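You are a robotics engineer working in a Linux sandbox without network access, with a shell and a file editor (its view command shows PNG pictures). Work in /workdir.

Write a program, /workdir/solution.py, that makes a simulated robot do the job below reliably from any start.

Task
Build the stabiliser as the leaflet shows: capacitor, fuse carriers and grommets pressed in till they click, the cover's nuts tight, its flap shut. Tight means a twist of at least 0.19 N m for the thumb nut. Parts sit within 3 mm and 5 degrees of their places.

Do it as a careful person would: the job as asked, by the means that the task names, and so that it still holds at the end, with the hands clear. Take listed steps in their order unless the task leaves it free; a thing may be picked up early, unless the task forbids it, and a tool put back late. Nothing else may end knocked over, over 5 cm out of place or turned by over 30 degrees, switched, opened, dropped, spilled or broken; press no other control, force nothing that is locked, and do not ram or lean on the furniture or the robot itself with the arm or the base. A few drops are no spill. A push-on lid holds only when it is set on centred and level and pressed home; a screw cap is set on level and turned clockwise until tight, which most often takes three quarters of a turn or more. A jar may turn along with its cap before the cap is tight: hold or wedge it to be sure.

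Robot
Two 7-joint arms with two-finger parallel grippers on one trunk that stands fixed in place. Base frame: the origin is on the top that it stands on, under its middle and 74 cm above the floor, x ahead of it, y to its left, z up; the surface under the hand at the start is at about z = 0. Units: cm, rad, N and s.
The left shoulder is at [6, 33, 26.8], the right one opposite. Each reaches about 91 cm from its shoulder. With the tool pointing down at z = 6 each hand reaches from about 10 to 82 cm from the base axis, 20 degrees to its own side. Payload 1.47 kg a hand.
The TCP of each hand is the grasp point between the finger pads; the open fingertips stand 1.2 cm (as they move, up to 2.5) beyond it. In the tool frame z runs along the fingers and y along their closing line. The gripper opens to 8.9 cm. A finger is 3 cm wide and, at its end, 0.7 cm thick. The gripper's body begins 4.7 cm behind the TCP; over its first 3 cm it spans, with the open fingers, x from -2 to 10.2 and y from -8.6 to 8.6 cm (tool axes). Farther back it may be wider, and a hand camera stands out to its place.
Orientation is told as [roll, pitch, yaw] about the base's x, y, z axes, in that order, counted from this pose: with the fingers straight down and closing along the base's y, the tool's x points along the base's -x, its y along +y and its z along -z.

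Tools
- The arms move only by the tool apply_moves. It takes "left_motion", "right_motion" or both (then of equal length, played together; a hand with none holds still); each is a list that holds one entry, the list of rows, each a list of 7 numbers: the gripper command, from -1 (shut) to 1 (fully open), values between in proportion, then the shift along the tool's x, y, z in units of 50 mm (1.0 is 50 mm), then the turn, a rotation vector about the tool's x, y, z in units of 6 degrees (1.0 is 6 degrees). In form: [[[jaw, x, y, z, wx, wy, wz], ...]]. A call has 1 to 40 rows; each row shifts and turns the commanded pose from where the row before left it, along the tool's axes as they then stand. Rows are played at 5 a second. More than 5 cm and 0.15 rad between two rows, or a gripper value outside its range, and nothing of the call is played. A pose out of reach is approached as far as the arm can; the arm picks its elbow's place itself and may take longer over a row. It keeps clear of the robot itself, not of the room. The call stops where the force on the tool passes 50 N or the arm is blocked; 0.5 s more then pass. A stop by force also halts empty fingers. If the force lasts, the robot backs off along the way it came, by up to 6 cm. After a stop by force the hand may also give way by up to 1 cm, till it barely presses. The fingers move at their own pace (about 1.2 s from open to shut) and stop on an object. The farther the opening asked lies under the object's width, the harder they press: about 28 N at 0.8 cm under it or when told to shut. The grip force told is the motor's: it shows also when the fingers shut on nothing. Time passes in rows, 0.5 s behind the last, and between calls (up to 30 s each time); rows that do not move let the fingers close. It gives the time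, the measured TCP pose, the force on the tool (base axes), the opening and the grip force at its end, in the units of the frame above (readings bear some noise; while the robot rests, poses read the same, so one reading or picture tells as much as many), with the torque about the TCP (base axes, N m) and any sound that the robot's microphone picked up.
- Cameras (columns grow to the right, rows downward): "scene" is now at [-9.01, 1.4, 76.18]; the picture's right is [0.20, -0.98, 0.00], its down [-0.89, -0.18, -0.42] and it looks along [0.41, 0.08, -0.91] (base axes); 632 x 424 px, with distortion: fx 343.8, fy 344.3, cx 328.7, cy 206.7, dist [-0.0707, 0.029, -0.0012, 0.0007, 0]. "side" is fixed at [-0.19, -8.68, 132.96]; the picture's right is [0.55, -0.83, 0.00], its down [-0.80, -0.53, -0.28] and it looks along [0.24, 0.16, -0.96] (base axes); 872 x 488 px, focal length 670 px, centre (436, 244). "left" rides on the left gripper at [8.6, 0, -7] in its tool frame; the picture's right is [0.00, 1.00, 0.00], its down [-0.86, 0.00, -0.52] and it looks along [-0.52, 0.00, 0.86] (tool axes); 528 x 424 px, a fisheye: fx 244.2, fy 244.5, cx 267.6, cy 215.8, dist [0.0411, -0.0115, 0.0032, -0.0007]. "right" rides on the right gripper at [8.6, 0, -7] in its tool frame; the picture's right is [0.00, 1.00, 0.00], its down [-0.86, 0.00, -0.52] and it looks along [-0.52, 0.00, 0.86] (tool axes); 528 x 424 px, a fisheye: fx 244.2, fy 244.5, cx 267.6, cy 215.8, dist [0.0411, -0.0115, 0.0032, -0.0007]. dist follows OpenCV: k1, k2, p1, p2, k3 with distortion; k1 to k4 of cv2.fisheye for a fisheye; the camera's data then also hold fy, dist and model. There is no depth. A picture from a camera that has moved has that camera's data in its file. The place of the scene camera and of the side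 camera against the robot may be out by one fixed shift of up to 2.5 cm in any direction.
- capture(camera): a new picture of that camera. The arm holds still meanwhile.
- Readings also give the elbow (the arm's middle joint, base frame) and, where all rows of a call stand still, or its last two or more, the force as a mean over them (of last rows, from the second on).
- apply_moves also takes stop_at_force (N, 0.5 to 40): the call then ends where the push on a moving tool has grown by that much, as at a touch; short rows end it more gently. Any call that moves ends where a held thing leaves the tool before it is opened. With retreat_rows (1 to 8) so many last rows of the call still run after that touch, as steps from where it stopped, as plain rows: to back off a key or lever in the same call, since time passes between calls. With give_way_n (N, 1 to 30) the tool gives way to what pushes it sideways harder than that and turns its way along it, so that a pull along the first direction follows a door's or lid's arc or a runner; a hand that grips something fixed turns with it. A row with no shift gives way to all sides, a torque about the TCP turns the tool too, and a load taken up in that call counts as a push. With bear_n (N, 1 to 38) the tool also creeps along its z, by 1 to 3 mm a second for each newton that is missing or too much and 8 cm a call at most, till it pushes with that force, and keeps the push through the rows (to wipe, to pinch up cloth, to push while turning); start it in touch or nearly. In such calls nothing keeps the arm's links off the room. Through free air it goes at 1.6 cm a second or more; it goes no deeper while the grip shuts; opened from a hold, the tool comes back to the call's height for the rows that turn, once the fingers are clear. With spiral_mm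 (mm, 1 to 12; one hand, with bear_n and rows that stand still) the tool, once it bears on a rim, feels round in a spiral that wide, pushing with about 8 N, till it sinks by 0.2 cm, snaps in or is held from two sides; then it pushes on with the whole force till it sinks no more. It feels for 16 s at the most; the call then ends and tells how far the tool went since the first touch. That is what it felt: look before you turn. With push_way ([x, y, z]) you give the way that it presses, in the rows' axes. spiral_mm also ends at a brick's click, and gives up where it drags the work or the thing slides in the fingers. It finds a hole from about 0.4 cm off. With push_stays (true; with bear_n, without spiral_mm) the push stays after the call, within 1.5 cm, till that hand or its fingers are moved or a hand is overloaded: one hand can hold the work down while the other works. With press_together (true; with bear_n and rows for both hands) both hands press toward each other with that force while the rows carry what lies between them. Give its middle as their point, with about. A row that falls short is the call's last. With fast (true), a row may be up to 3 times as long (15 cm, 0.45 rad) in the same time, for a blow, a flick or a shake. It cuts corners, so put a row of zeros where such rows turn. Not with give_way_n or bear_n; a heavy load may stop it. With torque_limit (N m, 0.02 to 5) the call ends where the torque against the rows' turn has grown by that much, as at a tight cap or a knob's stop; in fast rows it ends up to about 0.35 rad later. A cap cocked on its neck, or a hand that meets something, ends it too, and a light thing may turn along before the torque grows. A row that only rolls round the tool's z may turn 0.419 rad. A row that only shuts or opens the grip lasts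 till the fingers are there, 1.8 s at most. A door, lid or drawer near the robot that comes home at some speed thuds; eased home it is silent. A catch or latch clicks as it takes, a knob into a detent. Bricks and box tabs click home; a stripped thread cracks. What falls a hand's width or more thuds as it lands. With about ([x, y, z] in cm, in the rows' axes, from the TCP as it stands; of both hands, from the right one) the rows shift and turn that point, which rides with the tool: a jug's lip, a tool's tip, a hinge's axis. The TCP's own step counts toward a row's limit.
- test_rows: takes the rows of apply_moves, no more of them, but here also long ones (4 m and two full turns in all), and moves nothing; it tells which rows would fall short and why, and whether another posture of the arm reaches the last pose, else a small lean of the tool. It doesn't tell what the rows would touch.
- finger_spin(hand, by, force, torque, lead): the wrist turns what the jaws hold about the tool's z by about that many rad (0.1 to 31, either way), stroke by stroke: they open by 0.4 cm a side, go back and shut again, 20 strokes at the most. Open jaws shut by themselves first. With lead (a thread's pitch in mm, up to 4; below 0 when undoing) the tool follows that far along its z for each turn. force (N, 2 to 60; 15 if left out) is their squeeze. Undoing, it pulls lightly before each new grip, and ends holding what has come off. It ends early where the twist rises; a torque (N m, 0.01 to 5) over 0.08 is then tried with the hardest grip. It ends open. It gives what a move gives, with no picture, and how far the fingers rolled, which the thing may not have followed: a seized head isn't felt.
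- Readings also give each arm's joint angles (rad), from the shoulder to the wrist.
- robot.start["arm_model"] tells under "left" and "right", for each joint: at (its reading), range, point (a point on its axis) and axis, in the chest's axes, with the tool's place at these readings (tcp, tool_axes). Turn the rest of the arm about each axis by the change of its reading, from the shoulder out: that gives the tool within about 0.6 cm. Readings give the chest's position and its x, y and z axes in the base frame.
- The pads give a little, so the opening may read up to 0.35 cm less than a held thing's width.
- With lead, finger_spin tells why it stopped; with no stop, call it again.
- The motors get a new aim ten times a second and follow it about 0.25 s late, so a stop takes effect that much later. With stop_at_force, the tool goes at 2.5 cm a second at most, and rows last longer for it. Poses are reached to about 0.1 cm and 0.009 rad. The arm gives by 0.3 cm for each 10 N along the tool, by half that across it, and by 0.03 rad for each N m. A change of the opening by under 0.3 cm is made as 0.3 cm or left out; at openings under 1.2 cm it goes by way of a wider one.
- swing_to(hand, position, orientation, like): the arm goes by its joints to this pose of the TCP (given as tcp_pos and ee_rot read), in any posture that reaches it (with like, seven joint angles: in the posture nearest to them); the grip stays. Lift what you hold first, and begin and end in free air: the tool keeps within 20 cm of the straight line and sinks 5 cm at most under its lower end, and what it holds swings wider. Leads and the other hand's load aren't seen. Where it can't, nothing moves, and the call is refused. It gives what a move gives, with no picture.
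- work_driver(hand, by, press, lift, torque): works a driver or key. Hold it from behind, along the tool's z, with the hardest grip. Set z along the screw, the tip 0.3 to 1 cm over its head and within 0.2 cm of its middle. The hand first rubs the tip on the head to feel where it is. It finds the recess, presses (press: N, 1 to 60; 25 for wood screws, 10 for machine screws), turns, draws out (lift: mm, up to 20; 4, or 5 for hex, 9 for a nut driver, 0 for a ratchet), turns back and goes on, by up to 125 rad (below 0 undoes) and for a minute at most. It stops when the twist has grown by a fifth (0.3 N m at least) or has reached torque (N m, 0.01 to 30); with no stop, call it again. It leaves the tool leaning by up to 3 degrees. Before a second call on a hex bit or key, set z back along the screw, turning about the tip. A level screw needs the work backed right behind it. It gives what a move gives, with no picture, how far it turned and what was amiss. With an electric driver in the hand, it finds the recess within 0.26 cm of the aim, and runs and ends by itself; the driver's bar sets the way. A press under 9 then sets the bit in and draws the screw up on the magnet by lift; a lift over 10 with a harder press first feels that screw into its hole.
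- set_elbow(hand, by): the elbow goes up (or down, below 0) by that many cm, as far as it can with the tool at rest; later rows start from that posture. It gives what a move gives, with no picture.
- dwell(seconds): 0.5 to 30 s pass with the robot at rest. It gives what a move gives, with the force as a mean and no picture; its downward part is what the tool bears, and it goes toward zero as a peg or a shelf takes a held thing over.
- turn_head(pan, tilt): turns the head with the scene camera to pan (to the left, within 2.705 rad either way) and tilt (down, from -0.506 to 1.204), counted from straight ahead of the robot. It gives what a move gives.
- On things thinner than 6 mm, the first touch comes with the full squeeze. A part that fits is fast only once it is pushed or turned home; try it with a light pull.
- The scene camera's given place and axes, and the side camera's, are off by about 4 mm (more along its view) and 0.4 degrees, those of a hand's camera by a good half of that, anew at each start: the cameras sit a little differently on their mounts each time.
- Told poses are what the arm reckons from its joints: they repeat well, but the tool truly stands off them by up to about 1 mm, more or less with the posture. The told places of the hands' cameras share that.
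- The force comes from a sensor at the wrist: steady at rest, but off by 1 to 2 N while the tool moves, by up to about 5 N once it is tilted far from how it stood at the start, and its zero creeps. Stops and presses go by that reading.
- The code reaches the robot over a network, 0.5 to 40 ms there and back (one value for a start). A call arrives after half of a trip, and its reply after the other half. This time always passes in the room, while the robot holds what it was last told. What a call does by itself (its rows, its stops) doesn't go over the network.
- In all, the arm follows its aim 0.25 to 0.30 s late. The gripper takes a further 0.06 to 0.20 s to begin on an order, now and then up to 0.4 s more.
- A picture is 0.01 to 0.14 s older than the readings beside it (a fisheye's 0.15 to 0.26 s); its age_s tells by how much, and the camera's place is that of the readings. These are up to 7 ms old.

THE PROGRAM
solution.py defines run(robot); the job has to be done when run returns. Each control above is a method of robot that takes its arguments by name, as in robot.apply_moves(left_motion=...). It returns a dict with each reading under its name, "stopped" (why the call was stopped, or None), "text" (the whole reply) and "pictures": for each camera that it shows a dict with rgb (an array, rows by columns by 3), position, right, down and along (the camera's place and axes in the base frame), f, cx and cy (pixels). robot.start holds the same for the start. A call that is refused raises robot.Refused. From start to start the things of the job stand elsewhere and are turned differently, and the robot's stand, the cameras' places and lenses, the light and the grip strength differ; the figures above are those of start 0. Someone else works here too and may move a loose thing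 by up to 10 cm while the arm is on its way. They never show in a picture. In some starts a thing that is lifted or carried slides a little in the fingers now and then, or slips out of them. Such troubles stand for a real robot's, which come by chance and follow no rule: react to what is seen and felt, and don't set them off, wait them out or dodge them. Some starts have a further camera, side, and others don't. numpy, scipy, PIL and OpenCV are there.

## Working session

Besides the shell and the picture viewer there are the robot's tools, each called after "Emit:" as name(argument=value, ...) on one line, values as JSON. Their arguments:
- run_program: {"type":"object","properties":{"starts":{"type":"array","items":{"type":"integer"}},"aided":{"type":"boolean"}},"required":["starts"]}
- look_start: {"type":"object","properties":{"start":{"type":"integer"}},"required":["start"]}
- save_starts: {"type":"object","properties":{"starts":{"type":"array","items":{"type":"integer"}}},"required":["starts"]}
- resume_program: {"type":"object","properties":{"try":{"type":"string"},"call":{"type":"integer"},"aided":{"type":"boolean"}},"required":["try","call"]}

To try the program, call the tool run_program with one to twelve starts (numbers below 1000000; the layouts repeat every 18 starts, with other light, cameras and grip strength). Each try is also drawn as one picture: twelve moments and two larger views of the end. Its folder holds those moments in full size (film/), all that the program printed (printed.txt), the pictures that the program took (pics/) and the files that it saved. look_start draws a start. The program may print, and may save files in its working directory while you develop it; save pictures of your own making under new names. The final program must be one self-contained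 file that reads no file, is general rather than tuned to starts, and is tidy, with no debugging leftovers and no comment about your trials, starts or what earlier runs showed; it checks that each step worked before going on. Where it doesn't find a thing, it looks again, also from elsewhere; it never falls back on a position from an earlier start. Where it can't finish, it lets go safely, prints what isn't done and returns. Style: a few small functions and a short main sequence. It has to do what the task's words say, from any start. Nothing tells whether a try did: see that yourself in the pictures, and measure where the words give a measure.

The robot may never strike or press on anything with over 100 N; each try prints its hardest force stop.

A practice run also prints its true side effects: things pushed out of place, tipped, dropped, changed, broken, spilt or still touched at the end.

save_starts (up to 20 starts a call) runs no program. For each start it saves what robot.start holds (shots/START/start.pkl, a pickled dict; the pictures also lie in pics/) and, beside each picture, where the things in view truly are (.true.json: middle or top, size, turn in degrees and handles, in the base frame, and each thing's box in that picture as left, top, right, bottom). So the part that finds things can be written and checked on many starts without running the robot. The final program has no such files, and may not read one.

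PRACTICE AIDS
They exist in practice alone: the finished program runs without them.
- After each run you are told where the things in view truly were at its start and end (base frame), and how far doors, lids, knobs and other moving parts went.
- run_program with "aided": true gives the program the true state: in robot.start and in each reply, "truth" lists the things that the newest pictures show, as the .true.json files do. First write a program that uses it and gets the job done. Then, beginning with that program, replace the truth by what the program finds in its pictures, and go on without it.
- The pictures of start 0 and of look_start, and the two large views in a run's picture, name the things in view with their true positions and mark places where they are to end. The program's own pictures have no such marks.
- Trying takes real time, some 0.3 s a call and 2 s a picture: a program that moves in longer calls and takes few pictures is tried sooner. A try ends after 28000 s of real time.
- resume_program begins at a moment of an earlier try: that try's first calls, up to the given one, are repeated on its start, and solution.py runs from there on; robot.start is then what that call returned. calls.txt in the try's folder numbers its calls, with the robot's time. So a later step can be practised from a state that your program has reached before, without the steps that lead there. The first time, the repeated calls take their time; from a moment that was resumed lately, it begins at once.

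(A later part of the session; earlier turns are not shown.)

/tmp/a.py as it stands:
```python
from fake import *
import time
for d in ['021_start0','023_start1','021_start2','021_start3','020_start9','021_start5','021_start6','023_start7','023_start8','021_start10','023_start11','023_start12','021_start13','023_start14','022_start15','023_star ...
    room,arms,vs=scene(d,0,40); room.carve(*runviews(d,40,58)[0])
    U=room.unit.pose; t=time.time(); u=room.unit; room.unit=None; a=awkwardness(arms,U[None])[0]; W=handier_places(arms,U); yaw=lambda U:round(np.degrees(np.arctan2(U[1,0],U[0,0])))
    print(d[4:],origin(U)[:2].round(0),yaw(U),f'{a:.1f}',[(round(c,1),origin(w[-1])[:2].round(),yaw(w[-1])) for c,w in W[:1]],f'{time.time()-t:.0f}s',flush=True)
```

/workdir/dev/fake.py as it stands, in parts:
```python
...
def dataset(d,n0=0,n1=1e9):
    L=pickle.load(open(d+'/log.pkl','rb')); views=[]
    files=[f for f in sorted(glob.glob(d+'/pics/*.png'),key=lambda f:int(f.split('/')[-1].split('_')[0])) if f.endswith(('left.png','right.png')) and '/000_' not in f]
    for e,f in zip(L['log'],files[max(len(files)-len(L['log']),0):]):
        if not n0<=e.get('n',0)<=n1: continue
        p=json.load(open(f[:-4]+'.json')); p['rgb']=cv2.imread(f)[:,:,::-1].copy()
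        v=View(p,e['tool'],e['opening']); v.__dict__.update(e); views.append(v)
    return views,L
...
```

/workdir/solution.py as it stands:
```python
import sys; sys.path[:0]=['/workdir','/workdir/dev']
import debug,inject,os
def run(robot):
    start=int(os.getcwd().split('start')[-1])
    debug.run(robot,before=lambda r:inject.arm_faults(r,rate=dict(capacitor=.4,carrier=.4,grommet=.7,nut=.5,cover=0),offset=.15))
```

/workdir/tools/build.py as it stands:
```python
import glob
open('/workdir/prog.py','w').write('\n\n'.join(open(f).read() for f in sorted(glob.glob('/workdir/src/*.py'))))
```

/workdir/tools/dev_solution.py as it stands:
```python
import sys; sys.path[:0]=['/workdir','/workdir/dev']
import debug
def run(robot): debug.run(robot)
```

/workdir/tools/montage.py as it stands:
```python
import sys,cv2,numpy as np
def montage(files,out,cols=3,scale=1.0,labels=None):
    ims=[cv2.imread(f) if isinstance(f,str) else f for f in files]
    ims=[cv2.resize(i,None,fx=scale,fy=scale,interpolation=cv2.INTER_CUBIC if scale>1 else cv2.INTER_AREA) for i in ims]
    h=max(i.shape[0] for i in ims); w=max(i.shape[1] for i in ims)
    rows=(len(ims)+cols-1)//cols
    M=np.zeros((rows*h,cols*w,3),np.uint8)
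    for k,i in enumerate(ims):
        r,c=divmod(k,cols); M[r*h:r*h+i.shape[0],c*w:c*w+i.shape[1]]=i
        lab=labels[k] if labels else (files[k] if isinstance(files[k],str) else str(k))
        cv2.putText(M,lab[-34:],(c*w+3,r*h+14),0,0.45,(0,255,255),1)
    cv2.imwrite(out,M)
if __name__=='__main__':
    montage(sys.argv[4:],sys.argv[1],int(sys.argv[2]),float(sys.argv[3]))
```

```bash
cd /workdir; sed -i "s/v.__dict__.update(e); views.append(v)/v.__dict__.update(e); v.old=int(d.split('\/')[-1][:3]<='023'); views.append(v)/" dev/fake.py; sed -i 's/room,arms,vs=scene(d,0,40); room.carve(\*runviews(d,40,58)\[0\])/room,arms,vs=scene(d,0,58)/' /tmp/a.py; tools/py /tmp/a.py | sed 's/np.float64//; s/array//'
```

```text
start0 [30. 16.] -97 inf [] 1s
start1 [25. 12.] 56 1.1 [] 0s
start2 [24. -5.] 144 0.7 [] 0s
start3 [21. 13.] -89 3.0 [] 0s
start9 [24. -0.] -118 0.6 [] 0s
start5 [ 6. 15.] -165 inf [((2.5), ([18.,  3.]), 104)] 4s
start6 [ 17. -16.] 9 inf [((3.3), ([29., -8.]), 9)] 2s
start7 [31.  0.] -102 0.7 [] 0s
start8 [24.  1.] -10 inf [((1.7), ([28.,  1.]), -79)] 4s
start10 [22. -6.] 42 inf [((1.4), ([26., -6.]), 88)] 16s
start11 [32.  9.] 81 inf [((1.0), ([32.,  9.]), 103)] 3s
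start12 [32.  7.] -97 0.7 [] 0s
start13 [19.  7.] 104 inf [((1.1), ([23.,  7.]), 126)] 11s
start14 [ 20. -11.] 4 inf [((2.5), ([32., -3.]), -19)] 3s
start15 [24.  0.] -89 0.7 [] 0s
start16 [ 25. -12.] -14 inf [((1.5), ([ 33., -12.]), -37)] 4s
start17 [ 35. -13.] -92 0.7 [] 0s
start4 [32.  6.] 3 1.9 [] 0s
```

```bash
cd /workdir; cp tools/dev_solution.py solution.py; python tools/build.py; python -m pyflakes prog.py 2>&1 | head; rm -rf runs/01[0-9]_* runs/00*; df -h . | tail -1
```

```text
python3.13: No module named pyflakes
/dev/vda        252G  3.3G   78G   5% /
```

Emit:
run_program(starts=[36,39,44,45,46,47,50,52,53], aided=true)

```text
start 36: the program ran to its end; ended at 1813 s after 795 calls; force stops 1, the hardest at 56 N; side effects: none; picture: runs/024_start36/film.png
truly, at the start (base frame, cm): stabiliser case middle [29.7, 15.8, 4.1], turned -96.0 degrees; painted cover middle [26.4, -23.3, 3.3], turned -98.0 degrees; capacitor middle [30.5, 32.0, 2.3], turned -99.0 degrees; fuse carrier middle [21.2, 38.6, 1.0], turned -146.0 degrees; fuse carrier middle [37.7, 13.3, 1.0], turned -37.0 degrees; cable grommet middle [15.1, 10.0, 1.2], turned 45.0 degrees; cable grommet middle [44.1, -0.6, 1.2], turned -75.0 degrees; thumb nut middle [35.4, -2.3, 0.7], turned 5.0 degrees; thumb nut middle [19.6, 7.4, 0.7], turned -75.0 degrees; punch holder middle [45.1, 55.0, 2.8], turned -90.0 degrees; stripper plate middle [35.6, 50.0, 0.5], turned -90.0 degrees; die plate middle [26.6, 50.0, 0.7], turned -90.0 degrees; leaflet middle [64.8, 18.7, 13.3], turned -87.0 degrees; fuse flap middle [23.0, -17.6, 4.7], turned to 112.6 degrees (shut 0.0, open 110.0); leaflet middle [62.5, 70.0, 13.3], turned -90.0 degrees
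truly, at the end (base frame, cm): stabiliser case middle [29.1, 16.1, 4.1], turned -121.0 degrees; painted cover middle [29.1, 16.2, 8.0], turned 149.0 degrees; capacitor middle [26.8, 9.5, 3.1], turned 89.0 degrees; fuse carrier middle [30.2, 17.9, 4.1], turned 59.0 degrees; fuse carrier middle [32.3, 21.3, 4.1], turned -121.0 degrees; cable grommet middle [24.2, 17.4, 4.5], turned -121.0 degrees; cable grommet middle [21.8, 13.4, 4.5], turned 59.0 degrees; thumb nut middle [34.0, 24.3, 7.6], turned -133.0 degrees; thumb nut middle [24.2, 7.9, 7.6], turned -104.0 degrees
truly, parts that move: fuse flap turns from 0 (shut) to 110 (open) degrees: 112.6 at the start, -0 to 115 on the way, -0 at the end

start 39: the program ran to its end; ended at 1764 s after 728 calls; force stops 0; side effects: none; picture: runs/024_start39/film.png
truly, at the start (base frame, cm): stabiliser case middle [20.9, 13.0, 4.1], turned -89.0 degrees; painted cover middle [27.8, -34.6, 2.1], turned 144.0 degrees; capacitor middle [32.8, 8.0, 2.3], turned -139.0 degrees; fuse carrier middle [8.6, 21.7, 1.0], turned 160.0 degrees; fuse carrier middle [8.6, 8.8, 1.0], turned -47.0 degrees; cable grommet middle [34.7, 41.5, 1.2], turned 119.0 degrees; cable grommet middle [30.7, 18.2, 1.2], turned 54.0 degrees; thumb nut middle [30.1, -8.6, 0.7], turned -153.0 degrees; thumb nut middle [36.1, -17.1, 0.7], turned 41.0 degrees; punch holder middle [35.1, 55.0, 2.8], turned -90.0 degrees; leaflet middle [53.4, 16.9, 13.3], turned -89.0 degrees; stripper plate middle [25.6, 50.0, 0.5], turned -90.0 degrees; leaflet middle [52.4, 70.0, 13.3], turned -90.0 degrees; fuse flap middle [34.2, -34.3, 4.4], turned to 114.1 degrees (shut 0.0, open 110.0); die plate middle [16.6, 50.0, 0.7], turned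 -90.0 degrees
truly, at the end (base frame, cm): stabiliser case middle [20.8, 13.0, 4.1], turned -90.0 degrees; painted cover middle [20.8, 13.0, 8.0], turned -180.0 degrees; capacitor middle [22.2, 6.2, 3.1], turned -66.0 degrees; fuse carrier middle [20.8, 15.1, 4.2], turned 90.0 degrees; fuse carrier middle [20.8, 19.1, 4.1], turned 90.0 degrees; cable grommet middle [16.0, 7.0, 4.5], turned 90.0 degrees; cable grommet middle [15.9, 11.6, 4.5], turned -90.0 degrees; thumb nut middle [20.8, 22.6, 7.6], turned 124.0 degrees; thumb nut middle [20.8, 3.4, 7.6], turned -7.0 degrees
truly, parts that move: fuse flap turns from 0 (shut) to 110 (open) degrees: 114.1 at the start, -0 to 115 on the way, -0 at the end

start 44: the program ran to its end; ended at 1055 s after 400 calls; force stops 0; side effects: none; picture: runs/024_start44/film.png
truly, at the start (base frame, cm): stabiliser case middle [24.3, 1.1, 4.1], turned -10.0 degrees; painted cover middle [54.9, -40.2, 2.1], turned 47.0 degrees; capacitor middle [13.5, -11.7, 2.3], turned -85.0 degrees; fuse carrier middle [36.3, 14.0, 1.0], turned 9.0 degrees; fuse carrier middle [34.7, -13.2, 1.0], turned 13.0 degrees; cable grommet middle [29.0, 14.9, 1.2], turned 129.0 degrees; cable grommet middle [43.0, 30.3, 1.2], turned -134.0 degrees; thumb nut middle [43.4, -15.1, 0.7], turned 150.0 degrees; thumb nut middle [58.0, -33.2, 0.7], turned -171.0 degrees; leaflet middle [60.5, 10.9, 13.3], turned -92.0 degrees; fuse flap middle [54.4, -46.6, 4.4], turned to 114.1 degrees (shut 0.0, open 110.0)
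truly, at the end (base frame, cm): stabiliser case middle [28.3, 1.1, 4.1], turned -78.0 degrees; painted cover middle [28.2, 1.2, 8.0], turned -169.0 degrees; capacitor middle [31.0, -5.3, 3.1], turned 57.0 degrees; fuse carrier middle [27.9, 3.1, 4.1], turned 102.0 degrees; fuse carrier middle [27.1, 7.1, 4.1], turned 102.0 degrees; cable grommet middle [24.7, -5.8, 4.5], turned 101.0 degrees; cable grommet middle [23.8, -1.3, 4.5], turned -78.0 degrees; thumb nut middle [26.4, 10.5, 7.6], turned -117.0 degrees; thumb nut middle [30.2, -8.3, 7.6], turned -149.0 degrees
truly, parts that move: fuse flap turns from 0 (shut) to 110 (open) degrees: 114.1 at the start, -0 to 115 on the way, -0 at the end

start 45: the program ran to its end; ended at 2118 s after 929 calls; force stops 0; side effects: none; picture: runs/024_start45/film.png
truly, at the start (base frame, cm): stabiliser case middle [24.0, -0.1, 4.1], turned -118.0 degrees; painted cover middle [46.9, -41.6, 2.1], turned -85.0 degrees; capacitor middle [21.1, 17.0, 2.3], turned -44.0 degrees; fuse carrier middle [34.8, 8.5, 1.8], turned 18.0 degrees; fuse carrier middle [36.8, 3.4, 1.0], turned -170.0 degrees; cable grommet middle [25.1, 24.0, 1.2], turned 86.0 degrees; cable grommet middle [46.7, -1.3, 1.2], turned 34.0 degrees; thumb nut middle [44.5, -40.2, 0.7], turned 142.0 degrees; thumb nut middle [39.5, -12.5, 0.7], turned -146.0 degrees; fuse flap middle [42.5, -36.9, 4.4], turned to 115.0 degrees (shut 0.0, open 110.0); stripper plate middle [35.6, 40.0, 0.5], turned -90.0 degrees; leaflet middle [67.1, 4.8, 13.3], turned -93.0 degrees; die plate middle [26.6, 40.0, 0.7], turned -90.0 degrees; punch holder middle [45.1, 45.0, 2.8], turned -90.0 degrees
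truly, at the end (base frame, cm): stabiliser case middle [24.0, -0.1, 4.1], turned -118.0 degrees; painted cover middle [24.0, -0.1, 8.0], turned 152.0 degrees; capacitor middle [22.0, -6.7, 3.1], turned -57.0 degrees; fuse carrier middle [26.8, 5.3, 4.2], turned 62.0 degrees; fuse carrier middle [24.9, 1.8, 4.1], turned -118.0 degrees; cable grommet middle [16.9, -3.1, 4.5], turned 62.0 degrees; cable grommet middle [19.0, 1.0, 4.5], turned 62.0 degrees; thumb nut middle [19.5, -8.6, 7.6], turned -173.0 degrees; thumb nut middle [28.5, 8.4, 7.6], turned -82.0 degrees
truly, parts that move: fuse flap turns from 0 (shut) to 110 (open) degrees: 115 at the start, -0 to 115 on the way, -0 at the end

start 46: the program ran to its end; ended at 1572 s after 624 calls; force stops 0; side effects: none; picture: runs/024_start46/film.png
truly, at the start (base frame, cm): stabiliser case middle [22.4, -5.9, 4.1], turned 42.0 degrees; painted cover middle [25.7, -40.5, 3.1], turned -123.0 degrees; capacitor middle [24.0, 15.6, 2.3], turned -36.0 degrees; fuse carrier middle [47.8, -14.5, 1.0], turned 102.0 degrees; fuse carrier middle [44.2, -18.7, 1.0], turned -138.0 degrees; cable grommet middle [43.2, -11.9, 1.2], turned -1.0 degrees; cable grommet middle [37.6, 21.4, 1.2], turned 109.0 degrees; thumb nut middle [43.9, -27.9, 0.7], turned 108.0 degrees; thumb nut middle [38.0, -10.2, 0.7], turned 167.0 degrees; fuse flap middle [25.0, -33.9, 4.7], turned to 115.0 degrees (shut 0.0, open 110.0); leaflet middle [64.1, -11.7, 13.3], turned -88.0 degrees; stripper plate middle [35.6, 30.0, 0.5], turned -90.0 degrees; punch holder middle [45.1, 35.0, 2.8], turned -90.0 degrees; die plate middle [26.6, 30.0, 0.7], turned -90.0 degrees
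truly, at the end (base frame, cm): stabiliser case middle [26.5, -5.9, 4.1], turned 88.0 degrees; painted cover middle [26.6, -5.9, 8.0], turned -2.0 degrees; capacitor middle [25.4, 1.0, 3.1], turned -35.0 degrees; fuse carrier middle [26.4, -12.0, 4.1], turned -92.0 degrees; fuse carrier middle [26.5, -8.0, 4.1], turned -92.0 degrees; cable grommet middle [31.4, -4.7, 4.5], turned 88.0 degrees; cable grommet middle [31.6, -0.1, 4.5], turned 88.0 degrees; thumb nut middle [26.8, 3.7, 7.6], turned 33.0 degrees; thumb nut middle [26.2, -15.5, 7.6], turned 127.0 degrees
truly, parts that move: fuse flap turns from 0 (shut) to 110 (open) degrees: 115 at the start, -0 to 115 on the way, -0 at the end

start 47: the program ran to its end; ended at 1301 s after 479 calls; force stops 0; side effects: none; picture: runs/024_start47/film.png
truly, at the start (base frame, cm): stabiliser case middle [31.9, 8.6, 4.1], turned 81.0 degrees; painted cover middle [35.9, -38.8, 3.1], turned 47.0 degrees; capacitor middle [19.8, 14.5, 2.3], turned 110.0 degrees; fuse carrier middle [21.1, -8.0, 1.0], turned -175.0 degrees; fuse carrier middle [30.7, -8.5, 1.0], turned -2.0 degrees; cable grommet middle [16.1, 4.3, 1.2], turned 103.0 degrees; cable grommet middle [17.9, -0.1, 1.2], turned 138.0 degrees; thumb nut middle [44.0, -10.8, 0.7], turned 22.0 degrees; thumb nut middle [43.2, -19.7, 0.7], turned -7.0 degrees; leaflet middle [59.2, 3.8, 13.3], turned -88.0 degrees; stripper plate middle [35.6, 40.0, 0.5], turned -90.0 degrees; die plate middle [26.6, 40.0, 0.7], turned -90.0 degrees; punch holder middle [45.1, 45.0, 2.8], turned -90.0 degrees; fuse flap middle [35.3, -45.4, 4.8], turned to 115.0 degrees (shut 0.0, open 110.0)
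truly, at the end (base frame, cm): stabiliser case middle [31.8, 8.2, 4.1], turned 100.0 degrees; painted cover middle [31.8, 8.2, 8.0], turned 10.0 degrees; capacitor middle [29.3, 14.7, 3.1], turned 113.0 degrees; fuse carrier middle [32.9, 2.2, 4.1], turned -80.0 degrees; fuse carrier middle [32.2, 6.2, 4.1], turned 100.0 degrees; cable grommet middle [35.6, 15.0, 4.5], turned 100.0 degrees; cable grommet middle [36.4, 10.5, 4.5], turned 100.0 degrees; thumb nut middle [33.5, -1.2, 7.6], turned -42.0 degrees; thumb nut middle [30.2, 17.7, 7.6], turned -16.0 degrees
truly, parts that move: fuse flap turns from 0 (shut) to 110 (open) degrees: 115 at the start, -0 to 115 on the way, -0 at the end

start 50: the program ran to its end; ended at 1677 s after 718 calls; force stops 2, the hardest at 71 N; side effects: none; picture: runs/024_start50/film.png
truly, at the start (base frame, cm): stabiliser case middle [20.3, -11.1, 4.1], turned 4.0 degrees; painted cover middle [33.1, -38.1, 2.9], turned 92.0 degrees; capacitor middle [37.3, 5.8, 2.3], turned -100.0 degrees; fuse carrier middle [45.0, 32.5, 1.0], turned 46.0 degrees; fuse carrier middle [16.7, 10.1, 1.0], turned 13.0 degrees; cable grommet middle [25.7, 9.5, 1.2], turned 164.0 degrees; cable grommet middle [32.4, 5.1, 1.2], turned 140.0 degrees; thumb nut middle [49.2, -26.1, 0.7], turned -33.0 degrees; thumb nut middle [43.6, -10.6, 0.7], turned -23.0 degrees; fuse flap middle [37.3, -43.3, 4.4], turned to 115.0 degrees (shut 0.0, open 110.0); leaflet middle [60.7, -1.5, 13.3], turned -92.0 degrees; stripper plate middle [35.6, 40.0, 0.5], turned -90.0 degrees
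truly, at the end (base frame, cm): stabiliser case middle [35.8, -3.6, 4.1], turned 50.0 degrees; painted cover middle [35.9, -3.6, 8.0], turned -40.0 degrees; capacitor middle [39.0, 2.5, 3.1], turned -45.0 degrees; fuse carrier middle [31.8, -8.3, 4.1], turned -130.0 degrees; fuse carrier middle [34.4, -5.2, 4.1], turned 50.0 degrees; cable grommet middle [40.4, -5.7, 4.5], turned -130.0 degrees; cable grommet middle [43.3, -2.1, 4.5], turned 50.0 degrees; thumb nut middle [41.9, 3.8, 7.6], turned -16.0 degrees; thumb nut middle [29.6, -11.0, 7.6], turned -17.0 degrees
truly, parts that move: fuse flap turns from 0 (shut) to 110 (open) degrees: 115 at the start, -0 to 115 on the way, -0 at the end

start 52: the program ran to its end; ended at 2305 s after 1174 calls; force stops 0; side effects: none; picture: runs/024_start52/film.png
truly, at the start (base frame, cm): stabiliser case middle [24.8, -12.5, 4.1], turned -14.0 degrees; painted cover middle [26.9, -38.1, 2.6], turned 86.0 degrees; capacitor middle [26.2, 2.1, 2.3], turned 155.0 degrees; fuse carrier middle [29.9, 16.1, 1.0], turned -79.0 degrees; fuse carrier middle [16.3, 14.8, 1.0], turned 18.0 degrees; cable grommet middle [38.4, 19.1, 1.2], turned -87.0 degrees; cable grommet middle [48.2, -20.6, 1.2], turned -63.0 degrees; thumb nut middle [46.0, -43.0, 0.7], turned -61.0 degrees; thumb nut middle [43.9, -22.4, 0.7], turned 14.0 degrees; fuse flap middle [30.5, -43.4, 5.0], turned to 115.0 degrees (shut 0.0, open 110.0); stripper plate middle [35.6, 30.0, 0.5], turned -90.0 degrees; leaflet middle [65.0, -9.4, 13.3], turned -83.0 degrees; punch holder middle [45.1, 35.0, 2.8], turned -90.0 degrees; die plate middle [26.6, 30.0, 0.7], turned -90.0 degrees
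truly, at the end (base frame, cm): stabiliser case middle [32.5, -13.0, 4.1], turned -15.0 degrees; painted cover middle [32.4, -12.9, 8.0], turned -105.0 degrees; capacitor middle [39.4, -13.4, 3.1], turned 45.0 degrees; fuse carrier middle [30.5, -12.5, 4.1], turned -15.0 degrees; fuse carrier middle [26.6, -11.4, 4.1], turned -15.0 degrees; cable grommet middle [37.0, -19.2, 4.5], turned 165.0 degrees; cable grommet middle [32.6, -18.0, 4.5], turned 164.0 degrees; thumb nut middle [33.3, -19.7, 0.7], turned 117.0 degrees; thumb nut middle [23.2, -10.5, 7.6], turned 63.0 degrees
truly, parts that move: fuse flap turns from 0 (shut) to 110 (open) degrees: 115 at the start, 115 to 115 on the way, 115 at the end

start 53: the program ran to its end; ended at 1714 s after 718 calls; force stops 0; side effects: none; picture: runs/024_start53/film.png
truly, at the start (base frame, cm): stabiliser case middle [34.8, -12.6, 4.1], turned -92.0 degrees; painted cover middle [31.2, -44.5, 2.8], turned 108.0 degrees; capacitor middle [25.8, 3.3, 2.3], turned 39.0 degrees; fuse carrier middle [25.1, -9.4, 1.0], turned -43.0 degrees; fuse carrier middle [3.9, 23.9, 1.0], turned 90.0 degrees; cable grommet middle [11.9, 0.9, 1.2], turned 128.0 degrees; cable grommet middle [35.4, 5.2, 1.2], turned -49.0 degrees; thumb nut middle [0.8, -18.7, 0.7], turned 101.0 degrees; thumb nut middle [28.8, -39.0, 0.7], turned 162.0 degrees; leaflet middle [56.1, 0.8, 13.3], turned -96.0 degrees; fuse flap middle [36.6, -48.4, 4.4], turned to 115.0 degrees (shut 0.0, open 110.0); punch holder middle [35.1, 45.0, 2.8], turned -90.0 degrees; stripper plate middle [25.6, 40.0, 0.5], turned -90.0 degrees
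truly, at the end (base frame, cm): stabiliser case middle [34.4, -12.9, 4.1], turned -90.0 degrees; painted cover middle [34.5, -12.9, 8.0], turned 180.0 degrees; capacitor middle [35.8, -19.7, 3.1], turned 39.0 degrees; fuse carrier middle [34.5, -10.8, 4.1], turned 90.0 degrees; fuse carrier middle [34.5, -6.8, 4.1], turned 90.0 degrees; cable grommet middle [29.6, -14.3, 4.5], turned 90.0 degrees; cable grommet middle [29.6, -18.9, 4.5], turned -90.0 degrees; thumb nut middle [34.4, -22.5, 7.6], turned -163.0 degrees; thumb nut middle [34.4, -3.3, 7.6], turned -117.0 degrees
truly, parts that move: fuse flap turns from 0 (shut) to 110 (open) degrees: 115 at the start, 115 to 115 on the way, 115 at the end
```

```bash
cd /workdir; tools/lg 024 420 | grep -vE "^(press_in|put_on|screw_on)[a-z ]* call [0-9]+;o [-0-9. sxy]*\+$"
```

```text
#### 024_start36
press_in capacitor call 4;MOVE;o 0.39 +
press_in fuse carrier call 136;o 0.63 +;push
press_in fuse carrier call 197;o 1.19 s0.54 +;push
put_on cover call 309;o 1.42 s0.53 -;o 1.39 s0.63 -;o 1.69 s0.04 +
screw_on thumb nut call 409;incase none;!no thumb nut is to be seen<find;incase none;!NoWay no arm can get there<first_of;snatch 3.7;!the thumb nut has moved<pick;!nw x3;!NoWay no arm can get there<first_of;!no thumb nut is to be seen<find;!NoWay the arm met something<travel;!nw;incase none;!the fingers met something<pick;!NoWay no arm can get there<first_of;snatch 3.7;!the thumb nut has moved<pick;incase none;!NoWay
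shut_flap  call 783;== END call 795;

#### 024_start39
press_in capacitor call 4;!the fingers missed the capacitor<pick;incase none;o 1.20 s-0.19 +
press_in fuse carrier call 138;!NoWay no arm can get there<first_of;snatch 7.2;REF it found no way there; no x8;!nw;o 0.71 +
press_in fuse carrier call 199;!NoWay no arm can get there<first_of;snatch 4.6;!the part slipped out of the fingers<take;incase none;o 1.18 s0.53 +
press_in grommet call 321;o 2.52 x2.51 x2.51 x2.51 -;o 2.66 x2.63 x2.63 x2.63 -;o 2.63 x2.62 x2.62 x2.61 -;!the grommet does not go in<offer;incase none;o 2.39 x2.37 x2.37 x2.37 -;o 2.38 x2.37 x2.37 x2.37 -;o 2.37 x2.38 x2.38 x2.38 -;!the grommet does not go in<offer;o 1.44 +
press_in grommet call 520;!nw x14;o 3.27 y0.71 +
put_on cover call 550;!the part slipped out of the fingers<take;incase none;o 0.02 +
shut_flap  call 714;== END call 728;

#### 024_start44
press_in capacitor call 4;MOVE;o 1.33 s0.11 +
shut_flap  call 389;== END call 400;

#### 024_start45
press_in capacitor call 4;o 1.61 s1.30 -;o 1.60 s0.10 +
press_in fuse carrier call 93;!the fingers met something<pick;incase none;!NoWay no arm can get there<first_of;snatch 3.9;!the fingers missed the fuse carrier<pick x2;incase none;!NoWay no arm can get there<first_of;snatch 2.8;!NoWay no arm can get there<first_of;snatch 2.4;!NoWay no arm can get there<first_of;snatch 2.3;!NoWay no arm can get there<first_of;snatch 2.4;!NoWay no arm can get there<first_of;snatch 2.5;!
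press_in fuse carrier call 567;!NoWay no arm can get there<first_of;snatch 2.3;!the part slipped out of the fingers<take;incase none;!NoWay no arm can get there<first_of;snatch 2.4;!NoWay no arm can get there<first_of;snatch 2.3;!NoWay no arm can get there<first_of;snatch 2.4;!NoWay no arm can get there<first_of;snatch 2.4;!the part slipped out of the fingers<take;o 0.57 +
shut_flap  call 918;== END call 929;

#### 024_start46
press_in capacitor call 4;MOVE;o 0.30 +
press_in fuse carrier call 132;!the part slipped out of the fingers<take;incase none;o 0.61 +
press_in fuse carrier call 234;o 1.00 s0.44 +;push
press_in grommet call 273;o 2.36 x2.36 x2.36 x2.36 -;o 2.36 x2.35 x2.35 x2.36 -;o 2.38 x2.36 x2.36 x2.36 -;!the grommet does not go in<offer;incase none;o 2.75 x2.75 x2.75 x2.75 -;o 2.75 x2.73 x2.73 x2.73 -;o 2.75 x2.75 x2.75 x2.75 -;!the grommet does not go in<offer;o 1.46 +
shut_flap  call 613;== END call 624;

#### 024_start47
press_in capacitor call 4;MOVE;o 0.13 +
press_in fuse carrier call 134;o 1.16 s0.57 +;push
press_in fuse carrier call 172;o 1.01 s0.32 +;push
press_in grommet call 213;o 2.38 x2.39 x2.39 x2.39 -;o 2.41 x2.40 x2.40 x2.40 -;o 2.39 x2.38 x2.38 x2.38 -;!the grommet does not go in<offer;incase none;o 1.41 +
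shut_flap  call 468;== END call 479;

#### 024_start50
press_in fuse carrier call 84;o 1.07 s0.53 +;push
press_in grommet call 189;o 2.56 x2.55 x2.55 x2.55 -;o 2.60 x2.55 x2.55 x2.55 -;o 2.55 x2.55 x2.54 x2.54 -;!the grommet does not go in<offer;incase none;o 1.50 +
press_in grommet call 306;!there is no room to put in the grommet<choose;incase none;!there is no room to put in the grommet<choose;MOVE;o 3.13 y0.75 +
put_on cover call 463;!nw;!NoWay no arm can get there<first_of;incase [12.43 -8.74 17.51];!NoWay no arm can get there<first_of;snatch NONE;!NoWay no arm can get there<first_of;o -0.04 +
screw_on thumb nut call 637;incase none;!NoWay the arm met something<travel x2;o 1.18 s0.46 +
shut_flap  call 707;== END call 718;

#### 024_start52
press_in capacitor call 4;MOVE;o 0.29 +
press_in fuse carrier call 133;!the part slipped out of the fingers<take;incase none;!the part slipped out of the fingers<take;!the fingers missed the fuse carrier<pick;incase none;o 1.20 s0.58 +
press_in fuse carrier call 331;!the part slipped out of the fingers<take;incase none;o 0.60 +
press_in grommet call 414;!the part slipped out of the fingers<take;incase none;o 1.55 +
press_in grommet call 494;o 2.66 x2.63 x2.63 x2.63 -;o 2.64 x2.60 x2.60 x2.60 -;o 2.64 x2.63 x2.64 x2.64 -;!the grommet does not go in<offer;incase none;o 1.43 +
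screw_on thumb nut call 633;!the part slipped out of the fingers<take;incase none;o 0.65 +
screw_on thumb nut call 746;incase none;!no thumb nut is to be seen<find;incase none;!NoWay no arm can get there<first_of;snatch 3.9;!the fingers missed the thumb nut<pick;!NoWay no arm can get there<first_of;snatch inf;!NoWay no arm can get there<first_of;incase none;!no thumb nut is to be seen<find;incase none;!no thumb nut is to be seen<find;incase none;!NoWay no arm can get there<first_of;snatch 4.6;!the fingers 

#### 024_start53
press_in fuse carrier call 89;!nw;!NoWay no arm can get there<first_of;snatch 7.0;!the fingers missed the fuse carrier<pick;incase none;o 0.52 +
press_in fuse carrier call 184;!nw x4;o 0.53 +
screw_on thumb nut call 313;o 1.10 s0.23 +;!the nut slides over the thread<screw_on;incase none;o 0.59 +
screw_on thumb nut call 438;!nw;o 1.17 s0.61 +
shut_flap  call 486;!NoWay no arm can get there<first_of x8;Stopped: no arm can get there. Not done: flap.;== END call 718;
```

```bash
cd /workdir; for s in 47 46; do sed -n '/STEP press_in grommet/,/STEP put_on/p' runs/024_start$s/log.txt | grep -E "refine.*grommet|choose|PROBE|OFFER|refine.*case" | sed -E 's/ \[[0-9.]+s\]//; s/; [0-9].*//; s/  */ /g' | cut -c1-175 | awk '/OFFER/{n++} n<1 || (n>=3&&n<4) || (n==6 && s==46)' s=$s | grep -v "PROBE feel 6N" | uniq | head -34; echo; done
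```

```text
 refine grommet c=[16.08 4.3 1.2 ] yaw=-76.3 up=[0. 0. 1.] share=0.80 moved=[ 0.02 0.04 -0. ] [-0. -0. -0.9] truth [16.1, 4.3, 1.2] yaw 103.0 tilt 0
 choose 0.3 right w1.27 lean0 cam0.0 
 refine grommet c=[16.09 4.3 1.2 ] yaw=-76.6 up=[0. 0. 1.] share=0.80 moved=[0.01 0.01 0. ] [-0. -0. -0.3] truth [16.1, 4.3, 1.2] yaw 103.0 tilt 0
 refine grommet c=[37.06 8.65 12.92] yaw=-77.2 up=[ 0.01 -0.01 1. ] share=0.59 moved=[-0.44 0.02 0.62] [ 0.2 -0.5 0.1] truth [36.9, 9.2, 13.5] yaw 103.0 tilt 1
 refine case c=[32.16 8.32 4.1 ] yaw=102.9 up=[ 0. -0. 1.] share=0.83 moved=[ 0.07 -0.13 0. ] [ 0. -0. 0.1] truth [32.1, 8.4, 4.1] yaw 102.0 tilt 0
 PROBE feel 5N end [-0.04 0.03 2.38] tilt [-0.1 0.1 0.2] F [-0.3 -0.3 0.2] stop 
 PROBE bear x from [-0.04 0.03 2.38] to [0.04 0.01 2.39] F [-0.9 -0.8 4.5] None
 PROBE bear x from [0.04 0.01 2.39] to [0.05 0.01 2.39] F [-1. -1. 4.3] None
 PROBE bear x from [0.05 0.01 2.39] to [0.05 0.02 2.39] F [-0.9 -1.1 4.6] None
 OFFER 2.39 x2.38 x2.38 x2.38 -
 refine case c=[32.08 8.5 4.1 ] yaw=102.8 up=[0. 0. 1.] share=0.61 moved=[-0.01 -0.09 -0. ] [0. 0. 0.8] truth [32.1, 8.4, 4.1] yaw 102.0 tilt 0
 refine grommet c=[17.94 -0.11 1.2 ] yaw=137.9 up=[-0. -0. 1.] share=0.86 moved=[ 0.02 -0.03 -0. ] [-0. -0. 1.] truth [17.9, -0.1, 1.2] yaw 138.0 tilt 0
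 choose 0.5 right w1.27 lean0 cam0.0 
 refine grommet c=[17.95 -0.11 1.2 ] yaw=137.7 up=[-0. -0. 1.] share=0.87 moved=[ 0.01 -0. 0. ] [-0. -0. -0.1] truth [17.9, -0.1, 1.2] yaw 138.0 tilt 0
 refine grommet c=[36.9 9.12 13.63] yaw=103.0 up=[-0.06 0. 1. ] share=0.55 moved=[ 0.17 0.01 -0.14] [ 0.2 -3.5 -0. ] truth [36.9, 9.1, 13.4] yaw 103.0 tilt 0
 refine case c=[32.16 8.31 4.1 ] yaw=102.8 up=[ 0. -0. 1.] share=0.85 moved=[ 0.08 -0.19 0. ] [ 0. -0. 0.] truth [32.1, 8.4, 4.1] yaw 102.0 tilt 0
 PROBE feel 5N end [0.08 0. 1.41] tilt [ 0. 0.1 -0.1] F [-0.6 -0.1 -0.1] 

 refine grommet c=[37.58 21.36 1.2 ] yaw=-70.8 up=[-0. -0. 1.] share=0.86 moved=[ 0. -0.03 -0. ] [-0. 0. 1.5] truth [37.6, 21.4, 1.2] yaw 109.0 tilt 0
 choose 0.5 right w1.27 lean0 cam0.0 
 refine grommet c=[37.58 21.36 1.2 ] yaw=-70.9 up=[-0. -0. 1.] share=0.86 moved=[-0. -0. -0.] [-0. 0. -0.1] truth [37.6, 21.4, 1.2] yaw 109.0 tilt 0
 refine grommet c=[31.33 -7.07 12.94] yaw=-92.0 up=[ 0. -0.01 1. ] share=0.60 moved=[-0.51 0. 0.58] [ 0.4 0.2 -0.1] truth [31.4, -6.5, 13.6] yaw 88.0 tilt 1
 refine case c=[26.54 -5.99 4.1 ] yaw=88.4 up=[ 0. -0. 1.] share=0.81 moved=[ 0.07 -0.1 0. ] [ 0. -0. 0.3] truth [26.5, -5.9, 4.1] yaw 88.0 tilt 0
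 PROBE feel 5N end [0.02 0.03 2.36] tilt [-0.1 0.1 0.3] F [-0.7 0.8 1.2] stop 
 PROBE bear x from [0.02 0.03 2.36] to [-0.04 0. 2.36] F [-2.3 -1.5 4.4] None
 PROBE bear x from [-0.04 0. 2.36] to [-0.04 0.01 2.36] F [-1.2 -0.3 3.8] None
 PROBE bear x from [-0.04 0.01 2.36] to [-0.06 0. 2.36] F [-2.5 -2.5 6.8] None
 OFFER 2.38 x2.36 x2.36 x2.36 -
 refine case c=[26.54 -5.91 4.1 ] yaw=88.0 up=[0. 0. 1.] share=0.61 moved=[ 0.08 0.01 -0. ] [ 0. 0. -0.2] truth [26.5, -5.9, 4.1] yaw 88.0 tilt 0
 refine grommet c=[ 42.89 -11.87 1.2 ] yaw=179.7 up=[0. 0. 1.] share=0.83 moved=[-0.03 0.03 -0. ] [-0. 0. -0.8] truth [42.9, -11.8, 1.2] yaw 0.0 tilt 0
 choose 0.4 left w1.27 lean0 cam0.0 
 refine grommet c=[ 42.88 -11.86 1.2 ] yaw=179.4 up=[0. 0. 1.] share=0.83 moved=[-0.01 0.01 -0. ] [-0. 0. -0.3] truth [42.9, -11.8, 1.2] yaw 0.0 tilt 0
 refine grommet c=[31.53 -2.46 13.29] yaw=-92.0 up=[0.01 0. 1. ] share=0.52 moved=[-0.32 0.03 0.21] [ 0. 0.3 -0.1] truth [31.5, -2.7, 13.5] yaw 88.0 tilt 0
 refine case c=[26.53 -5.92 4.1 ] yaw=88.0 up=[0. 0. 1.] share=0.83 moved=[-0.01 -0.01 0. ] [-0. 0. -0.] truth [26.5, -5.9, 4.1] yaw 88.0 tilt 0
 PROBE feel 5N end [-0.02 0.02 2.75] tilt [0.2 0. 0. ] F [-0.2 0.5 0.5] stop 
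 PROBE bear x from [-0.02 0.02 2.75] to [-0.15 0.03 2.75] F [-0.7 0.8 4.8] None
 PROBE bear x from [-0.15 0.03 2.75] to [-0.16 0.03 2.75] F [-1.6 -0.5 4.3] None
 PROBE bear x from [-0.16 0.03 2.75] to [-0.16 0.03 2.75] F [-1.9 -0.8 4.3] None
 OFFER 2.75 x2.75 x2.75 x2.75 -
 refine case c=[26.52 -5.9 4.1 ] yaw=88.2 up=[ 0. -0. 1.] share=0.62 moved=[-0.12 0.02 0. ] [ 0. -0. 0.4] truth [26.5, -5.9, 4.1] yaw 88.0 tilt 0
 refine grommet c=[ 42.49 -11.9 1.2 ] yaw=179.9 up=[0. 0. 1.] share=0.77 moved=[-0.03 0. 0. ] [-0. 0. 0.2] truth [42.5, -11.9, 1.2] yaw -1.0 tilt 0
 choose 0.2 right w1.27 lean0 cam0.0 
 refine grommet c=[ 42.49 -11.9 1.2 ] yaw=179.6 up=[0. 0. 1.] share=0.80 moved=[-0. -0. 0.] [-0. 0. -0.3] truth [42.5, -11.9, 1.2] yaw -1.0 tilt 0
 refine grommet c=[31.49 -2.48 13.27] yaw=-91.8 up=[-0. -0. 1.] share=0.44 moved=[-0.3 0.05 0.23] [ 0.1 -0.1 -0. ] truth [31.5, -2.7, 13.5] yaw 88.0 tilt 0
 refine case c=[26.54 -5.91 4.1 ] yaw=88.0 up=[ 0. -0. 1.] share=0.76 moved=[ 0.02 -0.01 0. ] [-0. -0. -0.2] truth [26.5, -5.9, 4.1] yaw 88.0 tilt 0
 PROBE feel 5N end [0.02 0.01 1.46] tilt [-0. 0.2 0.5] F [-0.3 0.1 -0.1] 
```

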